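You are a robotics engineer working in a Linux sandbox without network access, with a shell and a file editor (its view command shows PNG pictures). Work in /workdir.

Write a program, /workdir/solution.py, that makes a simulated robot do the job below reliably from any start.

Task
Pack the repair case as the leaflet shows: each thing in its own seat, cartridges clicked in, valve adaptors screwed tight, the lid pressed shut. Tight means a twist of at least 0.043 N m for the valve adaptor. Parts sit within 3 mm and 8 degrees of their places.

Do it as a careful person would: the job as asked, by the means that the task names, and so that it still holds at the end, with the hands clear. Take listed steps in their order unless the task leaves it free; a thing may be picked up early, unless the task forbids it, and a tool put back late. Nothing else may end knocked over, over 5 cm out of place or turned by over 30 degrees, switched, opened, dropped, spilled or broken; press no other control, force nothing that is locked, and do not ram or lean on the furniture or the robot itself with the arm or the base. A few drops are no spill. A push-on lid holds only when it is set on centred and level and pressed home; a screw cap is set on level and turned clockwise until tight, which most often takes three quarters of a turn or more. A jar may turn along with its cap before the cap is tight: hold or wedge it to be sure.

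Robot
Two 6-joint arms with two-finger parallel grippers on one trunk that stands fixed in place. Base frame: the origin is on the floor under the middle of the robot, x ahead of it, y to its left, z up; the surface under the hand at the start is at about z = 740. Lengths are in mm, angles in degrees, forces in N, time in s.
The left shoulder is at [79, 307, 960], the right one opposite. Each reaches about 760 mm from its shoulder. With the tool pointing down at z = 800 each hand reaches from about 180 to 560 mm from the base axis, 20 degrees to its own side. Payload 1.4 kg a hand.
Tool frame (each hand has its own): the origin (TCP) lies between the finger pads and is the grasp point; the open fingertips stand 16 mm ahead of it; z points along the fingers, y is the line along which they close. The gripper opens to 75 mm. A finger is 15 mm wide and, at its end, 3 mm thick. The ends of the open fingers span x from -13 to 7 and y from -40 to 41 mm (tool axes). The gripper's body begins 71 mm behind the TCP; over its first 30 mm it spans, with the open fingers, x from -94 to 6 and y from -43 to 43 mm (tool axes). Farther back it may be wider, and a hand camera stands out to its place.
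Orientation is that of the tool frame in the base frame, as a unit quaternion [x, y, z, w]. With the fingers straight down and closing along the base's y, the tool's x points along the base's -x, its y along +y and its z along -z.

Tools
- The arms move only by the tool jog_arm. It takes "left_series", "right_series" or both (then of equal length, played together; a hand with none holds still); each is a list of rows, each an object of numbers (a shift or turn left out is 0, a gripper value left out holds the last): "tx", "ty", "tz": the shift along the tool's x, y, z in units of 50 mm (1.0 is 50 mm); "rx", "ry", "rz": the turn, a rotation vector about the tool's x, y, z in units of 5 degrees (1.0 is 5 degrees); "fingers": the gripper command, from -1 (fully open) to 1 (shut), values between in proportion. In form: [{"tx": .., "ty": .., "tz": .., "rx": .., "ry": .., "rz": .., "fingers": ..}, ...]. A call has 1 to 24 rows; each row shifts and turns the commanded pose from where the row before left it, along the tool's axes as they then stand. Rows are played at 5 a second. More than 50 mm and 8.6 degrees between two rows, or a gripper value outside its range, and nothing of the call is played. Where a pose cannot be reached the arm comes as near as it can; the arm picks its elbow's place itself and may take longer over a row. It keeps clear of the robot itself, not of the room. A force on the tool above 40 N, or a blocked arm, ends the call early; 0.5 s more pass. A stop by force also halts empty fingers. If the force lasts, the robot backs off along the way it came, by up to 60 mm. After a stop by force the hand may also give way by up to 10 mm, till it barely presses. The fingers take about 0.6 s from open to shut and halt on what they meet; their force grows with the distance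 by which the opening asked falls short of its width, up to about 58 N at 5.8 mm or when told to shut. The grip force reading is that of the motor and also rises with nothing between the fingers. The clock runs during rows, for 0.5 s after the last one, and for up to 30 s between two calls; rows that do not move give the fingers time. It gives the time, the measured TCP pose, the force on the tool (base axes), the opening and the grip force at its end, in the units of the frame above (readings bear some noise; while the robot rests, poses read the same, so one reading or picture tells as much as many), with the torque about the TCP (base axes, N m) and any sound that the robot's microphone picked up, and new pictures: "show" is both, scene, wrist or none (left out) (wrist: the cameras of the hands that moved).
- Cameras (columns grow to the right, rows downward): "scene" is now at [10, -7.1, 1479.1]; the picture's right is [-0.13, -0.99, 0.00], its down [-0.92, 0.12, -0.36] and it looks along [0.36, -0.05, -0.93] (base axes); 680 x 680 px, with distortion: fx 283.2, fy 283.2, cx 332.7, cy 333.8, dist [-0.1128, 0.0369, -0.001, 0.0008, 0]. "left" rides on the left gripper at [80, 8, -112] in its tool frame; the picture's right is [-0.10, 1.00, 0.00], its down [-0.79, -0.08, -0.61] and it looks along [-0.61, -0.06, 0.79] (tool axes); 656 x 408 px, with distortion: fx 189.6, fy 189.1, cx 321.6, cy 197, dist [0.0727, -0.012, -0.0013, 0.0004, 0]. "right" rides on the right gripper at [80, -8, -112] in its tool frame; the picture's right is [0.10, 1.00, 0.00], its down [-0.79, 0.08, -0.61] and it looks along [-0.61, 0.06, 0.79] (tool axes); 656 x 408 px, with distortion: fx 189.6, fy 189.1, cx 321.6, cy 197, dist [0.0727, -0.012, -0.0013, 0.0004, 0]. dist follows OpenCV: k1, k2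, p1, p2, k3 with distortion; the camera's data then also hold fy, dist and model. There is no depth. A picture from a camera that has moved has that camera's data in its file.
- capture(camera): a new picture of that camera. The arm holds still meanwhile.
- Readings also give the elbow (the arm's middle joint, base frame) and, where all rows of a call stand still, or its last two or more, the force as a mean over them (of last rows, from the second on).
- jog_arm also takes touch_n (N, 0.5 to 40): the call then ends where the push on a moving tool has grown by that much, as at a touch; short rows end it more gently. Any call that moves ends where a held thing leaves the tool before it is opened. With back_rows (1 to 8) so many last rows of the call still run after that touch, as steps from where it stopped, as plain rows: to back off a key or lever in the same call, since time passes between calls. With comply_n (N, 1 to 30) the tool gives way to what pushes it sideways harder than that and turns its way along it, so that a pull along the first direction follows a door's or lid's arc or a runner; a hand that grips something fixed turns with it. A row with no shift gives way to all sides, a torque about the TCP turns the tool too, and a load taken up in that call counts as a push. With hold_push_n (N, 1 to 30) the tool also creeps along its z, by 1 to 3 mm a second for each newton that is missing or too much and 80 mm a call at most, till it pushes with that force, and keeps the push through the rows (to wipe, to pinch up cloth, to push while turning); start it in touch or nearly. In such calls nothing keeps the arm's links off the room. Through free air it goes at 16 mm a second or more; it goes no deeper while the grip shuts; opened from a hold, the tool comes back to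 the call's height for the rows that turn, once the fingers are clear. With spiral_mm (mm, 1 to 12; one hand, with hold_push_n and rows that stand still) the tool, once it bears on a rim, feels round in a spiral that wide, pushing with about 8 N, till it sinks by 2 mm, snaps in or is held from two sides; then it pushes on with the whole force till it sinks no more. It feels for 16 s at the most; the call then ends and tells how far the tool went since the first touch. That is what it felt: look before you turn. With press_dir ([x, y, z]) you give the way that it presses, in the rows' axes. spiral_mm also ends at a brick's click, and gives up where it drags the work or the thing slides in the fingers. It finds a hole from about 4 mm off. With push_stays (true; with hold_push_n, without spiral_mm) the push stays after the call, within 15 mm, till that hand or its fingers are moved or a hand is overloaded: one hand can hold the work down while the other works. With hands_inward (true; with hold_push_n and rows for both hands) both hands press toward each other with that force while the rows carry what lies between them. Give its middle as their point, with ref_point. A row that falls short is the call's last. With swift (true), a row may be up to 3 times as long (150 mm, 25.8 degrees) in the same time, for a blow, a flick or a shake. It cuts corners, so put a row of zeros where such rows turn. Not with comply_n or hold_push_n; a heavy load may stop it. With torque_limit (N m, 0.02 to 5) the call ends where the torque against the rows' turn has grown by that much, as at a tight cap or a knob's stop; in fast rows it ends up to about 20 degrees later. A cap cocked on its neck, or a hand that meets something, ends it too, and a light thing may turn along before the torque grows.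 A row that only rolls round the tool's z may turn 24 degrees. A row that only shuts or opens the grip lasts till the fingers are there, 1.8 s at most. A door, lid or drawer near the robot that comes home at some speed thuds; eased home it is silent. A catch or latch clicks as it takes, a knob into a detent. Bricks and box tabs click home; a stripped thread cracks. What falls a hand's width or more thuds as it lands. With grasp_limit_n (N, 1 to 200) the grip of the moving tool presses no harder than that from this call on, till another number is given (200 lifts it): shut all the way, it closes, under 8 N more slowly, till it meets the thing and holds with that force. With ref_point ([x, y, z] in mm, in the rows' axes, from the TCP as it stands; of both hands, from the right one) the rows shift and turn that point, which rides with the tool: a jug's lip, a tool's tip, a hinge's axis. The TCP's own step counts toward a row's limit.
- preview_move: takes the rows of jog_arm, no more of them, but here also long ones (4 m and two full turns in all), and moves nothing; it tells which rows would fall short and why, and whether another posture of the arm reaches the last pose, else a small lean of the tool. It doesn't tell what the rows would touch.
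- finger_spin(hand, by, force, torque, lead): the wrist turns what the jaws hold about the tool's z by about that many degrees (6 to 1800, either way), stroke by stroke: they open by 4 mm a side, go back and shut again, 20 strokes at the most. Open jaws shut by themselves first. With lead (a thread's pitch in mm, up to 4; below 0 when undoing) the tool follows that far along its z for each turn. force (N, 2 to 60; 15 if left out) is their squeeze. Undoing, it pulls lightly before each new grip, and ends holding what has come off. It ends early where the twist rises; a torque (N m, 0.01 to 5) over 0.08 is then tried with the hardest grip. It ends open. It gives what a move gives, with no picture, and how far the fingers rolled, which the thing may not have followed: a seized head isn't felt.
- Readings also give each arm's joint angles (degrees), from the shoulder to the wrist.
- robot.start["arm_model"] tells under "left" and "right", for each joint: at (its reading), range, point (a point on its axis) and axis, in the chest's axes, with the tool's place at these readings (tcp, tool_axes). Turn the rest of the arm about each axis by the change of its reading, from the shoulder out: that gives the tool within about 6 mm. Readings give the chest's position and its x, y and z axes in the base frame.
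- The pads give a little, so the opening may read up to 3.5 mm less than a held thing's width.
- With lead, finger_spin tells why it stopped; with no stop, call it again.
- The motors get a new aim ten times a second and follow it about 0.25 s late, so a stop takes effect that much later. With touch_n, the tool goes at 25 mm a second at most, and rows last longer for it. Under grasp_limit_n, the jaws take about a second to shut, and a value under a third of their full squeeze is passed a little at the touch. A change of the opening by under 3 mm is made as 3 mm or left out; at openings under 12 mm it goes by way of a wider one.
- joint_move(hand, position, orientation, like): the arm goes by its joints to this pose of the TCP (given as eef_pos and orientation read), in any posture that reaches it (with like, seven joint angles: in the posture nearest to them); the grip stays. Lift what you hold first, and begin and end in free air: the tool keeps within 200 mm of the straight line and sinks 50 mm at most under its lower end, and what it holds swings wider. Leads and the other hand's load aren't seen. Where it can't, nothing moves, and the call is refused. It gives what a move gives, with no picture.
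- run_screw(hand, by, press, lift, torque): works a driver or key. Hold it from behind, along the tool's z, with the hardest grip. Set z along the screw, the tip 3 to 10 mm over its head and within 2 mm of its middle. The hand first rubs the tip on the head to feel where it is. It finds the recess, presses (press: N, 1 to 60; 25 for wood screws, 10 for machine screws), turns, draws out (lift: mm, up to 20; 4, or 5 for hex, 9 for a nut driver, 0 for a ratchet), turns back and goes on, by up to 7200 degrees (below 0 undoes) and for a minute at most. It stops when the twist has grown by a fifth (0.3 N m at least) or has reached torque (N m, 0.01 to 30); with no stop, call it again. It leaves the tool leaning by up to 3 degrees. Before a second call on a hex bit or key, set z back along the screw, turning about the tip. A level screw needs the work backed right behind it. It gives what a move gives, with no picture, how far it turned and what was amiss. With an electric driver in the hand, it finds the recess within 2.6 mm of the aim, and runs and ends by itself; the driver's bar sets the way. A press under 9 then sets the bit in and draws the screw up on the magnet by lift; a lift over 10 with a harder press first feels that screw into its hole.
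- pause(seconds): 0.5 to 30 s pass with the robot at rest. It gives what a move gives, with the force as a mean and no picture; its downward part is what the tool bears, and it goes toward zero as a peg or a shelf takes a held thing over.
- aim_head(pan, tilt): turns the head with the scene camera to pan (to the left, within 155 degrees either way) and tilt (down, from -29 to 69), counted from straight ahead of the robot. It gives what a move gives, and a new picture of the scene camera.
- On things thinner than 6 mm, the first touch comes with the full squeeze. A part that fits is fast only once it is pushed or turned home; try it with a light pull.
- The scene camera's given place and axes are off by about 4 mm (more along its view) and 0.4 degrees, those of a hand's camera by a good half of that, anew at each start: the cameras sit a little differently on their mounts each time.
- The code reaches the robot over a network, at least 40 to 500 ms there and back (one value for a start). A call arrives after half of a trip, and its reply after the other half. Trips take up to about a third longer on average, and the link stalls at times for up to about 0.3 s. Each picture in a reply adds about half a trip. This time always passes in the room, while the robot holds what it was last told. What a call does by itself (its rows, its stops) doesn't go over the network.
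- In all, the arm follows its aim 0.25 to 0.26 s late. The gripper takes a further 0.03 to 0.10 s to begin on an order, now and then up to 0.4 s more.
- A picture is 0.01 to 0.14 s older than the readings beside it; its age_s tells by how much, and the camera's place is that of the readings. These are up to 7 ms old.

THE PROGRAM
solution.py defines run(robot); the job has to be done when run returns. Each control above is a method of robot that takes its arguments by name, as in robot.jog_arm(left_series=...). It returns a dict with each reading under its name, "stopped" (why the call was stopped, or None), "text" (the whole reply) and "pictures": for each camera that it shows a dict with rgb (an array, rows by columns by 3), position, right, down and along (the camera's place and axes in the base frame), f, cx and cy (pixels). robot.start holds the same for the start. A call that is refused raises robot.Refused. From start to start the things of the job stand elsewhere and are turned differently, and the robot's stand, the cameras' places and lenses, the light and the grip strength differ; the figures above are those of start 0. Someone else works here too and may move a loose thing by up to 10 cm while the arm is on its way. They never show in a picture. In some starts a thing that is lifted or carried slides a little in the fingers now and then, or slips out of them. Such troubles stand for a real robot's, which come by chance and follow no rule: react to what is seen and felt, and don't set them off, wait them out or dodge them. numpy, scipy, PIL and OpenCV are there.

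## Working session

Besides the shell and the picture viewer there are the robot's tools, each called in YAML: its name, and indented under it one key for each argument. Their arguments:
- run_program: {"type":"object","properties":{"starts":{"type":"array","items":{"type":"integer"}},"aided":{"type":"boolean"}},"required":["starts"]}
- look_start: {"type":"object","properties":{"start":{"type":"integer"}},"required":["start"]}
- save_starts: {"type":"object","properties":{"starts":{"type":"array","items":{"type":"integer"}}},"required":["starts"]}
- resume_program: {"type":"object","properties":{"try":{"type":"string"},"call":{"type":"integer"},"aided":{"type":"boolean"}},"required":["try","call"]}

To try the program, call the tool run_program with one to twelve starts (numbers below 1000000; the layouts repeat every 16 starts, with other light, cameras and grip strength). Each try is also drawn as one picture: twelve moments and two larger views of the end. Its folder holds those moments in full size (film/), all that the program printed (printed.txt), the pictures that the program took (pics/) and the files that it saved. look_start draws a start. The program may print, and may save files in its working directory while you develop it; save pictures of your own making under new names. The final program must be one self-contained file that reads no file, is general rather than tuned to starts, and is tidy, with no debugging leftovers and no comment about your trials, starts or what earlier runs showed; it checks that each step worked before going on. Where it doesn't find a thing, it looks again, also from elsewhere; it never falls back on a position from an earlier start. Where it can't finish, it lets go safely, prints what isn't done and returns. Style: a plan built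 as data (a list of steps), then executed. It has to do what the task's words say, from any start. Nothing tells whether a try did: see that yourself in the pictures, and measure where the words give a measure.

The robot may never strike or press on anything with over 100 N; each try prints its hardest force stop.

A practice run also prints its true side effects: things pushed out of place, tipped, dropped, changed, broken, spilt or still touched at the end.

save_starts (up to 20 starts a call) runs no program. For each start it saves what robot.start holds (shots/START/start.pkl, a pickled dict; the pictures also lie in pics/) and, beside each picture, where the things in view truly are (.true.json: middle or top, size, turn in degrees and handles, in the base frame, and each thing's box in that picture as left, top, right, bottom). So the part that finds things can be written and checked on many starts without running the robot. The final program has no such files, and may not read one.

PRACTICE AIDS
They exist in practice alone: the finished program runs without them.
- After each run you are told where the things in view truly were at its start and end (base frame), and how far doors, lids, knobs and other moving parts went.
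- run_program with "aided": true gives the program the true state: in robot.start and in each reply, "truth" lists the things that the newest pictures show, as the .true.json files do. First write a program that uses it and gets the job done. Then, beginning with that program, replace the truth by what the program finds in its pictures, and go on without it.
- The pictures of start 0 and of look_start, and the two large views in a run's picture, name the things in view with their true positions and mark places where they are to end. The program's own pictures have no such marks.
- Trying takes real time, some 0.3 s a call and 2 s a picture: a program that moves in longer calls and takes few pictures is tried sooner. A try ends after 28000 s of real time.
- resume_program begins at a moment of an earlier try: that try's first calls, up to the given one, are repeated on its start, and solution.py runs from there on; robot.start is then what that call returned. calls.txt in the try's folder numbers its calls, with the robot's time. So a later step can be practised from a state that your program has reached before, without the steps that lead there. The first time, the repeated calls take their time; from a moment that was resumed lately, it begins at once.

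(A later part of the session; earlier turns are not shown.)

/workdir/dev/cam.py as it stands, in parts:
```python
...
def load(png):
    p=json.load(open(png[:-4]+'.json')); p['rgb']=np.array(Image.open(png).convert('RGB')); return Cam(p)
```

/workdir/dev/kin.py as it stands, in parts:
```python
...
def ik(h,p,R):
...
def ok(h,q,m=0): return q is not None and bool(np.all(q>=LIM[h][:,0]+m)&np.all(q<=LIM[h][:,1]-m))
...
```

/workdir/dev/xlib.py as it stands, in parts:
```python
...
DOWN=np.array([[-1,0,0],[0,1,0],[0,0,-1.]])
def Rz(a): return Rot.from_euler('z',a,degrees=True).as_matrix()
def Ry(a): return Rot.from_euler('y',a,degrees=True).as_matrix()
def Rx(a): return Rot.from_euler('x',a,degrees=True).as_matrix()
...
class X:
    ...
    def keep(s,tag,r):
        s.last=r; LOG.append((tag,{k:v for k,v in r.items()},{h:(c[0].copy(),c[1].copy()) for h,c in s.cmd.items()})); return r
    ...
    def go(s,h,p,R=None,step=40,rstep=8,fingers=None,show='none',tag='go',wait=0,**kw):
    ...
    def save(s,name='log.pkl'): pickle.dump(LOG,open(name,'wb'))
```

View /workdir/v/a.png

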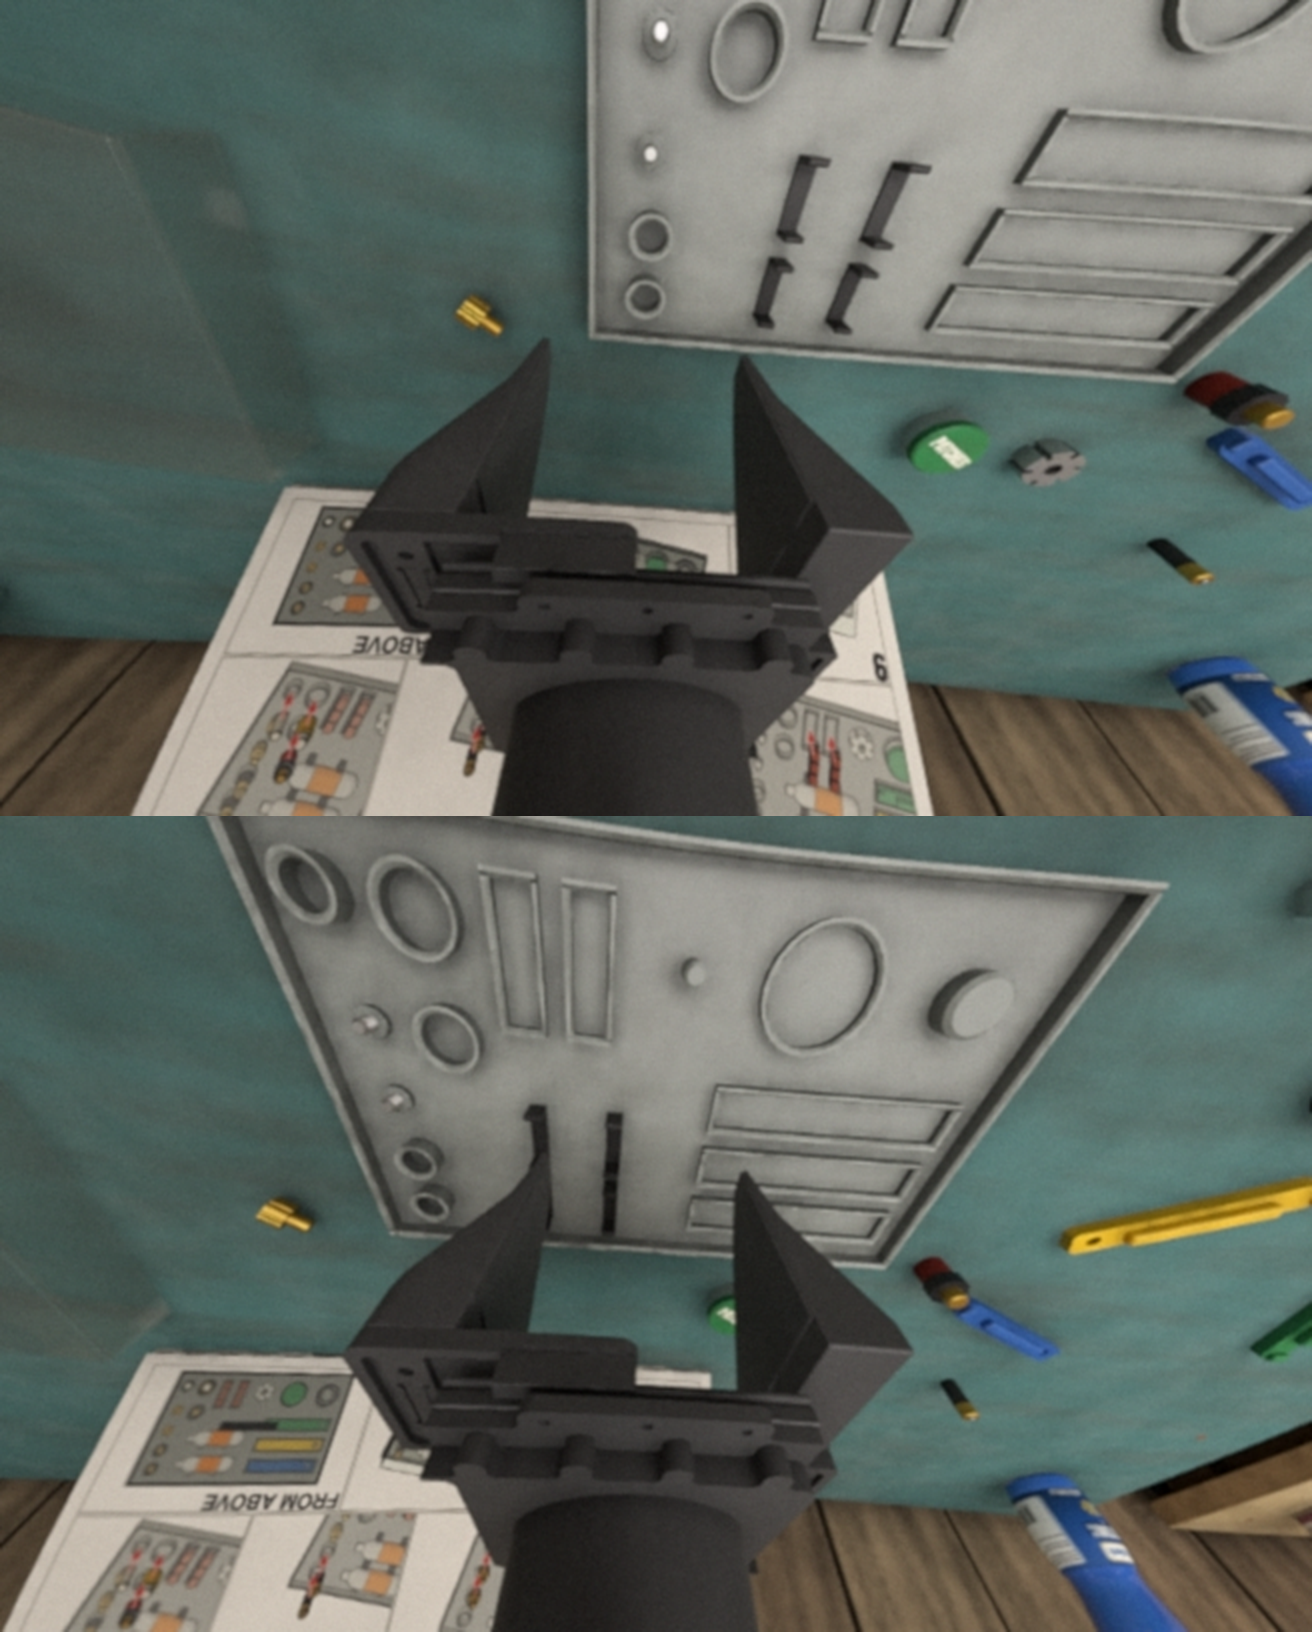

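```bash
cd /workdir
cat > dev/x3.py <<'E'
def jm(x,h,p,R,tag='jm'):
    q=ik(h,np.array(p,float),R)
    if not ok(h,q,1): print('unreach',h,np.round(p),q); return None
    try: r=x.r.joint_move(hand=h,position=[float(v) for v in p],orientation=[float(v) for v in Rot.from_matrix(R).as_quat()],like=[float(v) for v in np.insert(q,2,0)])
    except x.r.Refused as e: print('refused',e); return None
    x.cmd[h]=(np.array(p,float),R); x.keep(tag,r)
    return r
def pathok(x,h,p,R):
    p0,R0=x.cmd[h]; rv=Rot.from_matrix(R0.T@R).as_rotvec(); q0=ik(h,p0,R0)
    for t in np.linspace(0,1,25):
        Ri=R0@Rot.from_rotvec(rv*t).as_matrix(); pi=p0+(p-p0)*t; q=ik(h,pi,Ri)
        if not ok(h,q,3) or q[2]<25 or np.abs(q-q0).max()>25: return False
        q0=q
        for c in ([80,0,-112],[-94,45,-71],[-94,-45,-71],[0,45,-71],[0,-45,-71],[0,40,16],[0,-40,16]):
            w=pi+Ri@c
            if w[2]<(800 if c[0]==80 else 783) or w[0]>520+(w[2]-740)*.5: return False
    return True
def run(robot):
    x=X(robot); rng=np.random.default_rng(int(robot.start['right_eef_pos'][0]*10))
    C=[t for t in robot.start['truth'] if t['name']=='repair case'][0]; c=np.array(C['centre'])
    try:
        for h,o,sg in(('right','left',1),('left','right',-1)):
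            jm(x,o,[150,520*sg,1000],Rz(50*sg)@DOWN)
            jm(x,h,[300,-100*sg,900],DOWN)
            n=0
            for it in range(200000):
                t=c+Rz(C['yaw'])@[rng.uniform(-110,110),rng.uniform(-50,50),0]
                R=Rz(rng.uniform(-180,180))@Ry(rng.uniform(-35,20))@Rx(rng.uniform(-15,15))@DOWN
                d=rng.uniform(150,175) if n%3 else rng.uniform(170,400)
                v=R@Ry(-rng.uniform(10,30))@Rx(rng.uniform(-1,1)*(10 if n%3 else 35))@np.array([0,0,1.])
                p=t-v*d-R@np.array([80,0,-112])
                if pathok(x,h,p,R):
                    x.go(h,p,R,wait=3,show='wrist',tag='view',step=30,rstep=6,fingers=-1); n+=1
                    if n==36: break
            jm(x,h,[300,-100*sg,950],DOWN)
    finally: x.save()
E
cat dev/xlib.py dev/kin_.py dev/x3.py > solution.py
```

```text
(no output)
```

run_program:
  starts: [7]
  aided: true

```text
start 7: the program ran to its end; ended at 282 s after 86 calls; force stops 0; side effects: none; picture: runs/005_start7/film.png
truly, at the start (base frame, mm): repair case middle [326.0, 82.0, 751.0], turned -88.0 degrees; tyre lever middle [466.0, 353.0, 746.0], turned -114.0 degrees; tyre lever middle [358.0, 374.0, 746.0], turned 118.0 degrees; tyre lever middle [414.0, 530.0, 746.0], turned 15.0 degrees; rim tape middle [279.0, 383.0, 748.0], turned 68.0 degrees; patch tin middle [466.0, 154.0, 749.0], turned 57.0 degrees; round spoke key middle [475.0, 224.0, 746.0], turned -74.0 degrees; brake pad middle [233.0, 508.0, 747.0], turned 162.0 degrees; brake pad middle [217.0, 297.0, 747.0], turned -130.0 degrees; glue pot middle [177.0, 391.0, 755.0], turned 96.0 degrees; marking chalk middle [175.0, 9.0, 755.0], turned 38.0 degrees; inflator head middle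 [415.0, 268.0, 755.0], turned 127.0 degrees; lamp cell middle [545.0, 362.0, 755.0], turned -4.0 degrees; lamp cell middle [178.0, 480.0, 755.0], turned -47.0 degrees; gas cartridge middle [209.0, -265.0, 751.0], turned -69.0 degrees; gas cartridge middle [190.0, -481.0, 751.0], turned -176.0 degrees
truly, at the end (base frame, mm): repair case middle [326.0, 82.0, 751.0], turned -88.0 degrees; tyre lever middle [466.0, 353.0, 746.0], turned -114.0 degrees; tyre lever middle [358.0, 374.0, 746.0], turned 118.0 degrees; tyre lever middle [414.0, 530.0, 746.0], turned 15.0 degrees; rim tape middle [279.0, 383.0, 748.0], turned 68.0 degrees; patch tin middle [466.0, 154.0, 749.0], turned 57.0 degrees; brake pad middle [217.0, 297.0, 747.0], turned -130.0 degrees; marking chalk middle [175.0, 9.0, 755.0], turned 38.0 degrees; inflator head middle [415.0, 268.0, 755.0], turned 127.0 degrees; lamp cell middle [545.0, 362.0, 755.0], turned -4.0 degrees; gas cartridge middle [209.0, -265.0, 751.0], turned -69.0 degrees; gas cartridge middle [190.0, -481.0, 751.0], turned -176.0 degrees; valve adaptor middle [275.0, -197.0, 747.0], turned -5.0 degrees; valve adaptor middle [418.0, -113.0, 747.0], turned 144.0 degrees; case lid middle [421.0, -354.0, 771.0], turned -98.0 degrees; leaflet middle [658.0, -48.0, 873.0], turned -89.0 degrees
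md [354.4  -3.8 804.9] err [1.6 0.7 5.6] rot [-1.3  0.1 -0.2] F [-6.8, 8.5, 0.1] w 75.1 None
view left t 195.2 cmd [201.2  51.6 897.4] err [ 9.7 -0.7 -0.2] rot [ 0.4 -0.6  0.3] F [5.3, -2.7, 1.4] w 75.1 None
view left t 199.0 cmd [370.3  29.8 809.9] err [-8.8  0.3  2.2] rot [-0.1  1.  -1.2] F [-6.5, 4.3, 1.4] w 75.1 None
view left t 203.2 cmd [393.1  88.4 799.6] err [ 0.3 -2.6  5.1] rot [-1.2 -0.2  1.5] F [-9.6, 6.9, 0.8] w 75.1 None
view left t 208.2 cmd [284.4 195.6 908.9] err [ 6.2 -3.7  0.9] rot [ 0.3 -0.7  0.8] F [3.6, -4.5, 1.4] w 75.1 None
view left t 211.8 cmd [367.8 133.  817.5] err [-6.2  4.5 -1.4] rot [ 1.4  0.2 -0.3] F [-6.4, 1.0, 0.7] w 75.1 None
view left t 214.0 cmd [357.6  53.8 815.3] err [ 1.  -0.1  2.3] rot [-0.9 -0.4 -0.4] F [-7.1, 4.9, 0.8] w 75.1 None
view left t 220.9 cmd [274.7 205.7 808.9] err [ 3.7 -4.7 -1.7] rot [-0.6  0.  -0.7] F [5.0, -2.5, -2.1] w 75.1 None
view left t 224.4 cmd [377.4  18.4 813.3] err [ 0.2 -0.6  4. ] rot [-1.6  0.3  1.5] F [-6.0, 6.1, 1.6] w 75.1 None
view left t 226.7 cmd [371.4 -11.6 802.8] err [ 0.9 -1.8  4.4] rot [ 0.  -0.9  0.7] F [-9.3, 6.6, -0.4] w 75.1 None
view left t 230.0 cmd [303.   60.2 840.7] err [ 1.1 -1.4 -4.8] rot [-0.2  1.7  1. ] F [4.7, -5.1, -0.4] w 75.1 None
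view left t 232.8 cmd [377.4 138.8 814.4] err [-0.3  1.8  1.9] rot [ 0.3 -0.6  1.2] F [-6.9, 1.9, 0.4] w 75.1 None
view left t 237.2 cmd [329.3 173.3 809.7] err [-0.1  0.3 -5.2] rot [ 0.2  1.8 -0.2] F [5.7, -2.4, -1.8] w 75.1 None
view left t 239.8 cmd [236.9 113.7 904.3] err [ 2.5  4.8 -7.2] rot [0.7 0.4 1.6] F [0.2, 0.6, -4.2] w 75.1 None
view left t 243.0 cmd [332.9  34.4 803.3] err [-5.7  5.5 -3. ] rot [1.  0.5 1. ] F [-5.9, 2.6, 1.5] w 75.1 None
view left t 246.0 cmd [361.3 -13.9 812.4] err [5.  3.6 6. ] rot [-0.5 -0.6  1.4] F [-8.9, 8.9, -1.0] w 75.1 None
view left t 253.2 cmd [401.8 -28.2 898.8] err [ -0.9  -1.3 -12. ] rot [ 0.6  1.8 -0.5] F [11.8, -6.7, 0.6] w 75.1 None
view left t 261.2 cmd [280.8 174.  808.6] err [ 2.4 -6.2 -4.6] rot [-0.8  0.9  1.1] F [4.7, -2.8, -2.9] w 75.1 None
view left t 269.1 cmd [365.5  35.  811.5] err [2.6 1.5 4.2] rot [-1.6  0.4  0.3] F [-6.0, 6.4, 0.1] w 75.1 None
view left t 272.1 cmd [215.  205.3 850.9] err [ 7.6  0.1 -1.1] rot [ 0.9 -0.2  1. ] F [4.9, -2.5, 0.0] w 75.1 None
view left t 276.8 cmd [295.7  56.  803.5] err [-2.4  6.9 -1.2] rot [0.5 0.9 1.5] F [-4.1, 4.1, 1.1] w 75.1 None
view left t 280.4 cmd [364.7 -21.2 813.7] err [5.6 5.  3.5] rot [ 0.2 -0.7  1.6] F [-6.4, 6.3, 0.0] w 75.1 None
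```

```bash
cd /workdir; python3 - <<'E'
import pickle
from PIL import Image
L=pickle.load(open('runs/005_start7/log.pkl','rb'))
V=[r for t,r,c in L if t=='view']
print(len(V), [r['stopped'] for r in V if r['stopped']], sum('reach' in r['text'] for r in V))
seen={}
for t,r,c in L:
    for th in r.get('truth',[]) or []:
        seen[th['name']]=th
for n in seen:
    if n in('case lid','leaflet','valve adaptor') or n not in open('truths.txt').read(): print(seen[n])
M=Image.new('RGB',(1968,1224))
for i,r in enumerate(V[0:72:8]):
    M.paste(Image.fromarray(list(r['pictures'].values())[0]['rgb']),((i%3)*656,(i//3)*408))
M.save('v/a.png')
E
```

```text
72 [] 12
{'name': 'valve adaptor', 'centre': [418.0, -113.0, 747.0], 'size': [15.0, 15.0, 20.0], 'yaw': 144.0, 'tilt': 90, 'foot_top_z': [740.0, 755.0]}
{'name': 'case lid', 'centre': [421.0, -354.0, 771.0], 'size': [281.0, 167.0, 62.0], 'yaw': -98.0, 'tilt': 0, 'foot_top_z': [740.0, 802.0]}
```

View /workdir/v/a.png

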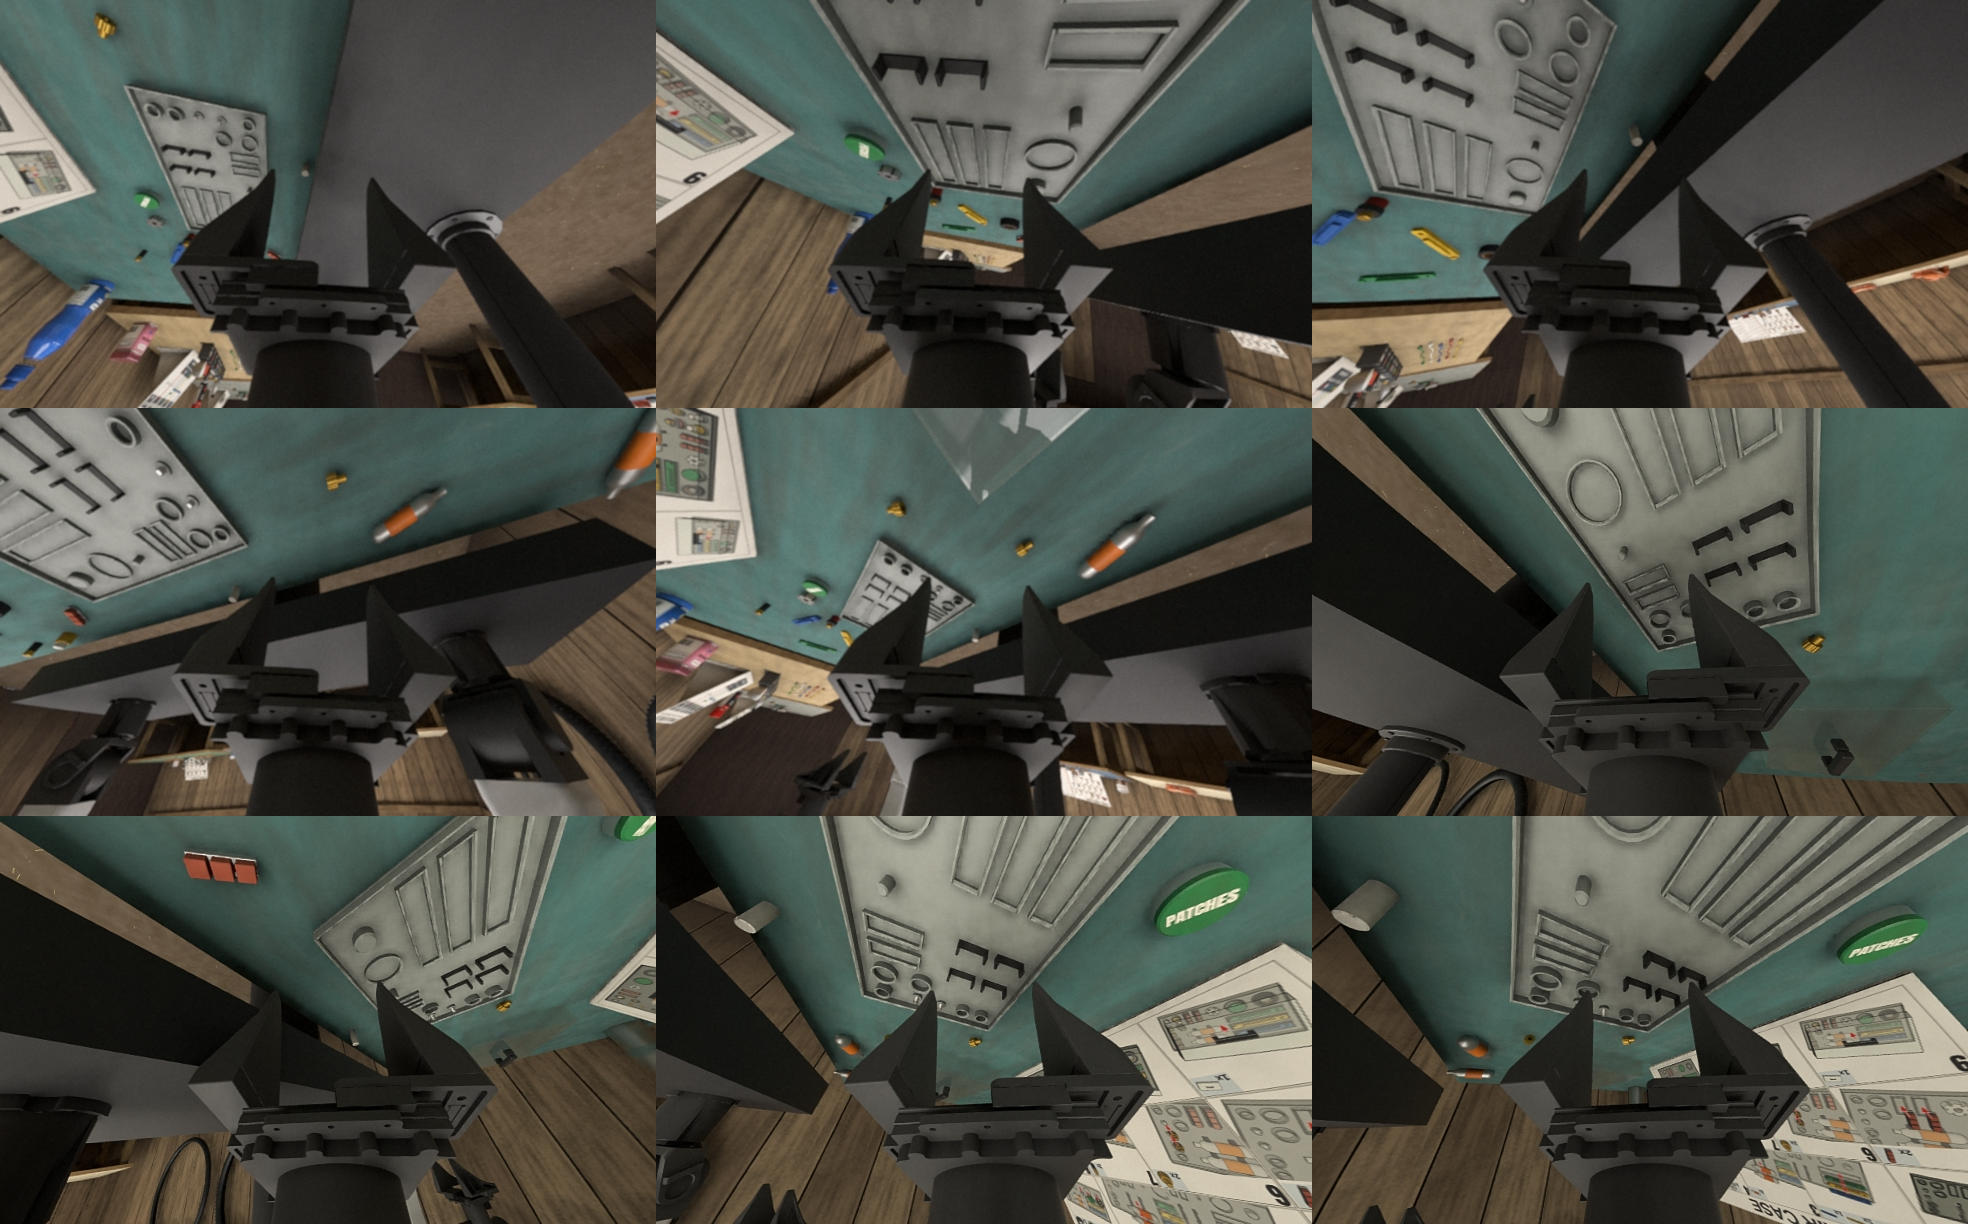

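```bash
cd /workdir
python3 - <<'E'
import cv2,numpy as np,pickle
H=cv2.getPerspectiveTransform(np.float32([[217,1278],[605,1315],[589,1586],[159,1537]]),np.float32([[-144,87],[144,87],[144,-87],[-144,-87]]))
P=dict(b0=(228,1314),b1=(374,1328),y0=(218,1360),y1=(368,1372),g0=(207,1406),g1=(359,1420),c1=(461,1338),c2=(456,1395),e0=(403,1333),e1=(522,1345),cell1=(568,1342),cell2=(565,1382),a1=(565,1426),a2=(563,1475),head=(520,1467),glue=(516,1531),chalk=(562,1541),p1=(433,1505),p2=(471,1510),key=(377,1504),tin=(304,1492),tape=(221,1484))
for k,v in P.items(): print(k,cv2.perspectiveTransform(np.float32([[v]]),H).round().ravel(),end='; ')
L=pickle.load(open('runs/005_start7/log.pkl','rb'))
print()
for t,r,c in L:
    for l in r['text'].split('\n'):
        if 'reach' in l: print(l[:220], r[l[:5].strip()+'_eef_pos'] if l[:5].strip() in('left','right') else '')
E
```

```text
b0 [-130.   62.]; b1 [-22.  62.]; y0 [-130.   29.]; y1 [-21.  31.]; g0 [-131.   -2.]; g1 [-22.  -1.]; c1 [42. 61.]; c2 [43. 22.]; e0 [-0. 61.]; e1 [86. 60.]; cell1 [119.  66.]; cell2 [119.  38.]; a1 [121.   9.]; a2 [122. -22.]; head [ 93. -20.]; glue [ 94. -60.]; chalk [125. -63.]; p1 [ 36. -49.]; p2 [ 62. -50.]; key [ -1. -53.]; tin [-52. -50.]; tape [-110.  -51.]; 
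right hand out of reach, approached as far as the arm can: row 12 (row 12: the arm would meet the robot's body; short by 3.0 mm and 1.0 degrees) [306.1, 12.4, 813.2]
right hand out of reach, approached as far as the arm can: row 13 (row 13: the arm would meet the robot's body; short by 6.0 mm and 6.0 degrees) [271.0, 133.7, 841.6]
right hand out of reach, approached as far as the arm can: row 1 (row 1: the arm would meet the robot's body; short by 11.0 mm and 1.0 degrees) [235.9, 60.7, 812.5]
right hand out of reach, approached as far as the arm can: row 20 (row 20: joint 6 at its end (1 is at the shoulder); short by 3.0 mm and 6.0 degrees) [237.7, 7.5, 802.9]
right hand out of reach, approached as far as the arm can: row 13 (row 13: the arm would meet the robot's body; short by 10.0 mm and 6.0 degrees) [204.5, 2.7, 875.8]
right hand out of reach, approached as far as the arm can: row 12 (row 12: joint 6 at its end (1 is at the shoulder); short by 3.0 mm and 6.0 degrees) [201.8, -26.3, 859.8]
right hand out of reach, approached as far as the arm can: row 12 (row 12: the arm would meet the robot's body; short by 6.0 mm and 6.0 degrees) [209.5, -12.5, 866.5]
right hand out of reach, approached as far as the arm can: row 9 (row 9: joint 4 at its end (1 is at the shoulder); short by 11.0 mm and 2.0 degrees) [312.2, -131.5, 986.7]
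right hand out of reach, approached as far as the arm can: row 1 (row 1: the arm would meet the robot's body; short by 4.0 mm and 1.0 degrees) [192.6, -100.3, 857.0]
right hand out of reach, approached as far as the arm can: row 5 (row 5: joint 6 at its end (1 is at the shoulder); short by 25.0 mm and 2.0 degrees) [253.6, -166.0, 890.2]
right hand out of reach, approached as far as the arm can: row 6 (row 6: the arm would meet the robot's body; short by 4.0 mm and 0.0 degrees) [64.0, -31.7, 919.1]
right hand out of reach, approached as far as the arm can: row 3 (row 3: joint 6 at its end (1 is at the shoulder); short by 4.0 mm and 3.0 degrees) [303.8, -116.9, 863.0]
```

```bash
cd /workdir; mkdir -p src; cat > src/a_head.py <<'E'
"""Pack the touring repair case as its leaflet shows.

The head camera finds the things on the bench. A hand camera then measures each thing, and the
case, by matching a drawing of it to the picture. The joints are steered one by one against their
friction. Lengths are in mm, angles in degrees, and a pose is a 4 x 4 matrix.
"""
import itertools
import math
from dataclasses import dataclass, field

import cv2
import numpy as np
from scipy.spatial.transform import Rotation

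BENCH_Z = 740.0


# ---------------------------------------------------------------- poses

def pose(place=(0, 0, 0), turn=None):
    result = np.eye(4)
    result[:3, 3] = place
    if turn is not None:
        result[:3, :3] = turn
    return result


def shift(x=0.0, y=0.0, z=0.0):
    return pose((x, y, z))


def _turn(angle, i, j):
    result = np.eye(4)
    c, s = math.cos(math.radians(angle)), math.sin(math.radians(angle))
    result[i, i], result[i, j], result[j, i], result[j, j] = c, -s, s, c
    return result


def turn_x(angle):
    return _turn(angle, 1, 2)


def turn_y(angle):
    return _turn(angle, 2, 0)


def turn_z(angle):
    return _turn(angle, 0, 1)


def inverse(frame):
    back = frame[:3, :3].T
    return pose(-back @ frame[:3, 3], back)


def carry(frame, points):
    return np.asarray(points, float) @ frame[:3, :3].T + frame[:3, 3]


def from_six(six):
    """The pose of a shift and a rotation vector."""
    return pose(six[:3], cv2.Rodrigues(np.radians(np.asarray(six[3:6], float)))[0])


def to_six(frame):
    return np.concatenate([frame[:3, 3], np.degrees(Rotation.from_matrix(frame[:3, :3]).as_rotvec())])


def between(first, second, share):
    """The pose at a share of the straight way from one pose to another."""
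    return first @ from_six(to_six(inverse(first) @ second) * share)


def yaw_of(frame, axis=0):
    return math.degrees(math.atan2(frame[1, axis], frame[0, axis]))


def wrapped(angle, period=360.0):
    return (angle + period / 2) % period - period / 2


def norm(vector):
    return float(np.linalg.norm(vector))


E
cat > src/b_mesh.py <<'E'
# ---------------------------------------------------------------- shapes

class Mesh:
    """Small four-cornered faces, each with its outward normal and its colour."""

    def __init__(self, quads, normals, colours):
        self.quads = np.asarray(quads, float).reshape(-1, 4, 3)
        self.normals = np.asarray(normals, float).reshape(-1, 3)
        self.colours = np.broadcast_to(np.asarray(colours, float), self.normals.shape)

    def moved(self, frame):
        return Mesh(carry(frame, self.quads), self.normals @ frame[:3, :3].T, self.colours)


def joined(meshes):
    return Mesh(*(np.concatenate([getattr(mesh, name) for mesh in meshes])
                  for name in ("quads", "normals", "colours")))


def box(xs, ys, zs, colour, step=6.0):
    cuts = [np.linspace(low, high, 1 + math.ceil((high - low) / step)) for low, high in (xs, ys, zs)]
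    quads, normals = [], []
    for axis, side in itertools.product(range(3), (0, -1)):
        first, second = cuts[(axis + 1) % 3], cuts[(axis + 2) % 3]
        for i, j in itertools.product(range(len(first) - 1), range(len(second) - 1)):
            corners = [(cuts[axis][side], first[i + a], second[j + b]) for a, b in ((0, 0), (1, 0), (1, 1), (0, 1))]
            quads.append([corner[3 - axis:] + corner[:3 - axis] for corner in corners])
            normals.append(np.eye(3)[axis] * (1 if side else -1))
    return Mesh(quads, normals, colour)


def lathe(outline, sides=20, step=5.0):
    """A body turned about z. The outline runs outward, up and inward as (radius, height, colour)."""
    angles = np.linspace(0, 2 * np.pi, sides + 1)
    spokes = np.stack([np.cos(angles), np.sin(angles), 0 * angles], 1)
    middles = (spokes[1:] + spokes[:-1]) / 2
    rings = []
    for (r0, z0, _), (r1, z1, colour) in zip(outline, outline[1:]):
        length = math.hypot(r1 - r0, z1 - z0)
        normals = (middles * (z1 - z0) + [0, 0, r0 - r1]) / length
        cuts = np.linspace((r0, z0), (r1, z1), 1 + math.ceil(length / step))
        for (ra, za), (rb, zb) in zip(cuts, cuts[1:]):
            a, b = spokes * ra + [0, 0, za], spokes * rb + [0, 0, zb]
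            rings.append(Mesh(np.stack([a[:-1], a[1:], b[1:], b[:-1]], 1), normals, colour))
    return joined(rings)


def tube(inner, outer, zs, colour):
    low, high = zs
    outline = [(outer, low), (outer, high), (inner, high)] + [(inner, low)] * (inner > 0)
    return lathe([(r, z, colour) for r, z in outline], sides=max(14, int(outer * 1.6)))


def fence(half_x, half_y, thick, zs, colour):
    """Four walls round a rectangle."""
    x, y = half_x + thick, half_y + thick
    return joined([box((-x, x), (half_y, y), zs, colour), box((-x, x), (-y, -half_y), zs, colour),
                   box((half_x, x), (-half_y, half_y), zs, colour), box((-x, -half_x), (-half_y, half_y), zs, colour)])


E
cat > src/d_cam.py <<'E'
# ---------------------------------------------------------------- pictures

class Picture:
    """A picture with its lens and the place that the robot gives for its camera."""

    def __init__(self, data):
        self.rgb = np.asarray(data["rgb"])[..., :3].astype(np.float32)
        self.height, self.width = self.rgb.shape[:2]
        self.matrix = np.array([[data["f"], 0, data["cx"]], [0, data.get("fy", data["f"]), data["cy"]], [0, 0, 1]], float)
        self.dist = np.array(data.get("dist", np.zeros(5)), float)
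        left, _, right = np.linalg.svd(np.array([data["right"], data["down"], data["along"]], float).T)
        self.given = pose(data["position"], left @ right)
        self.hidden = np.zeros((self.height, self.width), bool)

    def pixels(self, points):
        """Where points in the camera's frame show."""
        depth = np.maximum(points[..., 2], 1e-3)
        x, y = points[..., 0] / depth, points[..., 1] / depth
        r2 = np.minimum(x * x + y * y, 4.5)
        k1, k2, p1, p2, k3 = self.dist
        gain = 1 + r2 * (k1 + r2 * (k2 + r2 * k3))
        cross = np.clip(x * y, -2.25, 2.25)
        u = x * gain + 2 * p1 * cross + p2 * (r2 + 2 * np.minimum(x * x, r2))
        v = y * gain + 2 * p2 * cross + p1 * (r2 + 2 * np.minimum(y * y, r2))
        return np.stack([u, v], -1) * np.diag(self.matrix)[:2] + self.matrix[:2, 2]

    def rays(self, pixels):
        """The lines of sight of pixels, in the camera's frame, at depth one."""
        flat = np.asarray(pixels, np.float64).reshape(-1, 1, 2)
        plane = cv2.undistortPointsIter(flat, self.matrix, self.dist, None, None, (1, 12, 0)).reshape(-1, 2)
        return np.column_stack([plane, np.ones(len(plane))])

    def shows(self, points, margin=0):
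        u, v = np.moveaxis(self.pixels(points), -1, 0)
        inside = (points[..., 2] > 20) & (u > margin) & (v > margin) & (u < self.width - 1 - margin) & (v < self.height - 1 - margin)
        return inside & ~self.hidden[np.clip(v, 0, self.height - 1).astype(int), np.clip(u, 0, self.width - 1).astype(int)]


@dataclass
class Drawing:
    window: tuple
    colour: np.ndarray
    cover: np.ndarray
    depth: np.ndarray


def draw(picture, mesh, up, under=0, margin=12, fine=3):
    """Paint a mesh that is given in the camera's frame, far faces first, the first `under` faces below all."""
    centres = mesh.quads.mean(1)
    corners = picture.pixels(mesh.quads)
    size = np.array([picture.width, picture.height])
    seen = ((centres * mesh.normals).sum(1) < 0) & (mesh.quads[..., 2].min(1) > 10)
    seen &= (corners.max(1) > 0).all(1) & (corners.min(1) < size).all(1) & (np.abs(corners).max((1, 2)) < 3000)
    faces = np.flatnonzero(seen)
    if len(faces) == 0:
        return None
    faces = faces[np.argsort(-np.linalg.norm(centres[faces], axis=1) - 1e4 * (faces < under))]
    low = np.clip(corners[faces].min((0, 1)) - margin, 0, size).astype(int)
    high = np.clip(corners[faces].max((0, 1)) + margin, 0, size).astype(int)
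    width, height = high - low
    order = np.zeros((height * fine, width * fine), np.uint16)
    for rank, quad in enumerate(np.rint(((corners[faces] - low + 0.5) * fine - 0.5) * 16).astype(np.int32), 1):
        cv2.fillConvexPoly(order, quad, rank, cv2.LINE_8, 4)
    light = 0.62 + 0.38 * np.clip(mesh.normals[faces] @ up, -0.5, 1)
    palette = np.zeros((len(faces) + 1, 4), np.float32)
    palette[1:, :3], palette[1:, 3] = mesh.colours[faces] * light[:, None], 1
    painted = cv2.resize(palette[order], (width, height), interpolation=cv2.INTER_AREA)
    nearest = cv2.dilate(order, np.ones((3 * fine, 3 * fine), np.uint8))[fine // 2::fine, fine // 2::fine]
    depth = np.concatenate([[0], centres[faces, 2]]).astype(np.float32)[nearest]
    return Drawing((slice(low[1], high[1]), slice(low[0], high[0])), painted[..., :3], painted[..., 3], depth)


E
cat > dev/env.py <<'E'
import glob,pickle,sys,os
from PIL import Image
def load_src(*names):
    g={}
    import types
    m=types.ModuleType('sol'); sys.modules['sol']=m
    for f in sorted(glob.glob('/workdir/src/*.py')):
        if names and os.path.basename(f)[0] not in names: continue
        exec(compile(open(f).read(),f,'exec'),m.__dict__)
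    return {k:v for k,v in m.__dict__.items() if not k.startswith('__')}
def montage(ims,cols,path,scale=1):
    import numpy as np
    ims=[Image.fromarray(np.clip(i,0,255).astype('uint8')) for i in ims]
    if scale!=1: ims=[i.resize((int(i.width*scale),int(i.height*scale)),Image.BICUBIC) for i in ims]
    w=max(i.width for i in ims); h=max(i.height for i in ims)
    M=Image.new('RGB',(w*cols,h*((len(ims)+cols-1)//cols)))
    for k,i in enumerate(ims): M.paste(i,((k%cols)*w,(k//cols)*h))
    M.save(path)
E
cat > dev/rect.py <<'E'
from env import *
globals().update(load_src('a','b','d'))
import json
p=json.load(open('../runs/004_start7/pics/013_right.json')); p['rgb']=np.array(Image.open('../runs/004_start7/pics/013_right.png'))
P=Picture(p)
# corners (outer top) and points on the outer edges, in 2x pixels
from scipy.optimize import least_squares
pts=np.array([[1167,68],[889,452],[388,417]])/2-.25
X=np.array([[-144,-87,14],[-144,87,14],[144,87,14.]])
l1=np.array([[209,3],[296,205]])/2-.25; l2=np.array([[540,2],[800,40]])/2-.25
T0=inverse(shift(326,82,740)@turn_z(-88))@P.given
def res(x):
    T=T0@from_six(x); r=(P.pixels(carry(inverse(T),X))-pts).ravel()
    def hit(uv): d=P.rays(uv)@T[:3,:3].T; return T[:3,3]+d*((14-T[2,3])/d[:,2])[:,None]
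    return np.r_[r,hit(l1)[:,0]-144,hit(l2)[:,1]+87]
s=least_squares(res,np.zeros(6)); print(s.x.round(1),s.fun.round(1)); T=T0@from_six(s.x); print(T[:3,3])
np.save('T013.npy',T)
k=5; u,v=np.meshgrid(np.arange(-150,150,1/k),np.arange(95,-95,-1/k))
uv=P.pixels(carry(inverse(T),np.stack([u,v,0*u+8],-1))).astype('f4')
im=cv2.remap(P.rgb,uv[...,0],uv[...,1],cv2.INTER_CUBIC)
for a in range(-140,150,20):
    for b in range(-80,90,20): cv2.circle(im,((a+150)*k,(95-b)*k),2,(255,0,0) if a and b else (0,0,255),-1)
montage([im],1,'../v/a.png')
E
cd dev; python3 rect.py
```

```text
[-6.3  4.8  0.6  1.9  0.1 -1.1] [ 0.  -0.3 -2.1  1.2  1.   1.5 -0.   0.6  0.8  1.2]
[ 17.60768602 -69.16623181 178.45384937]
```

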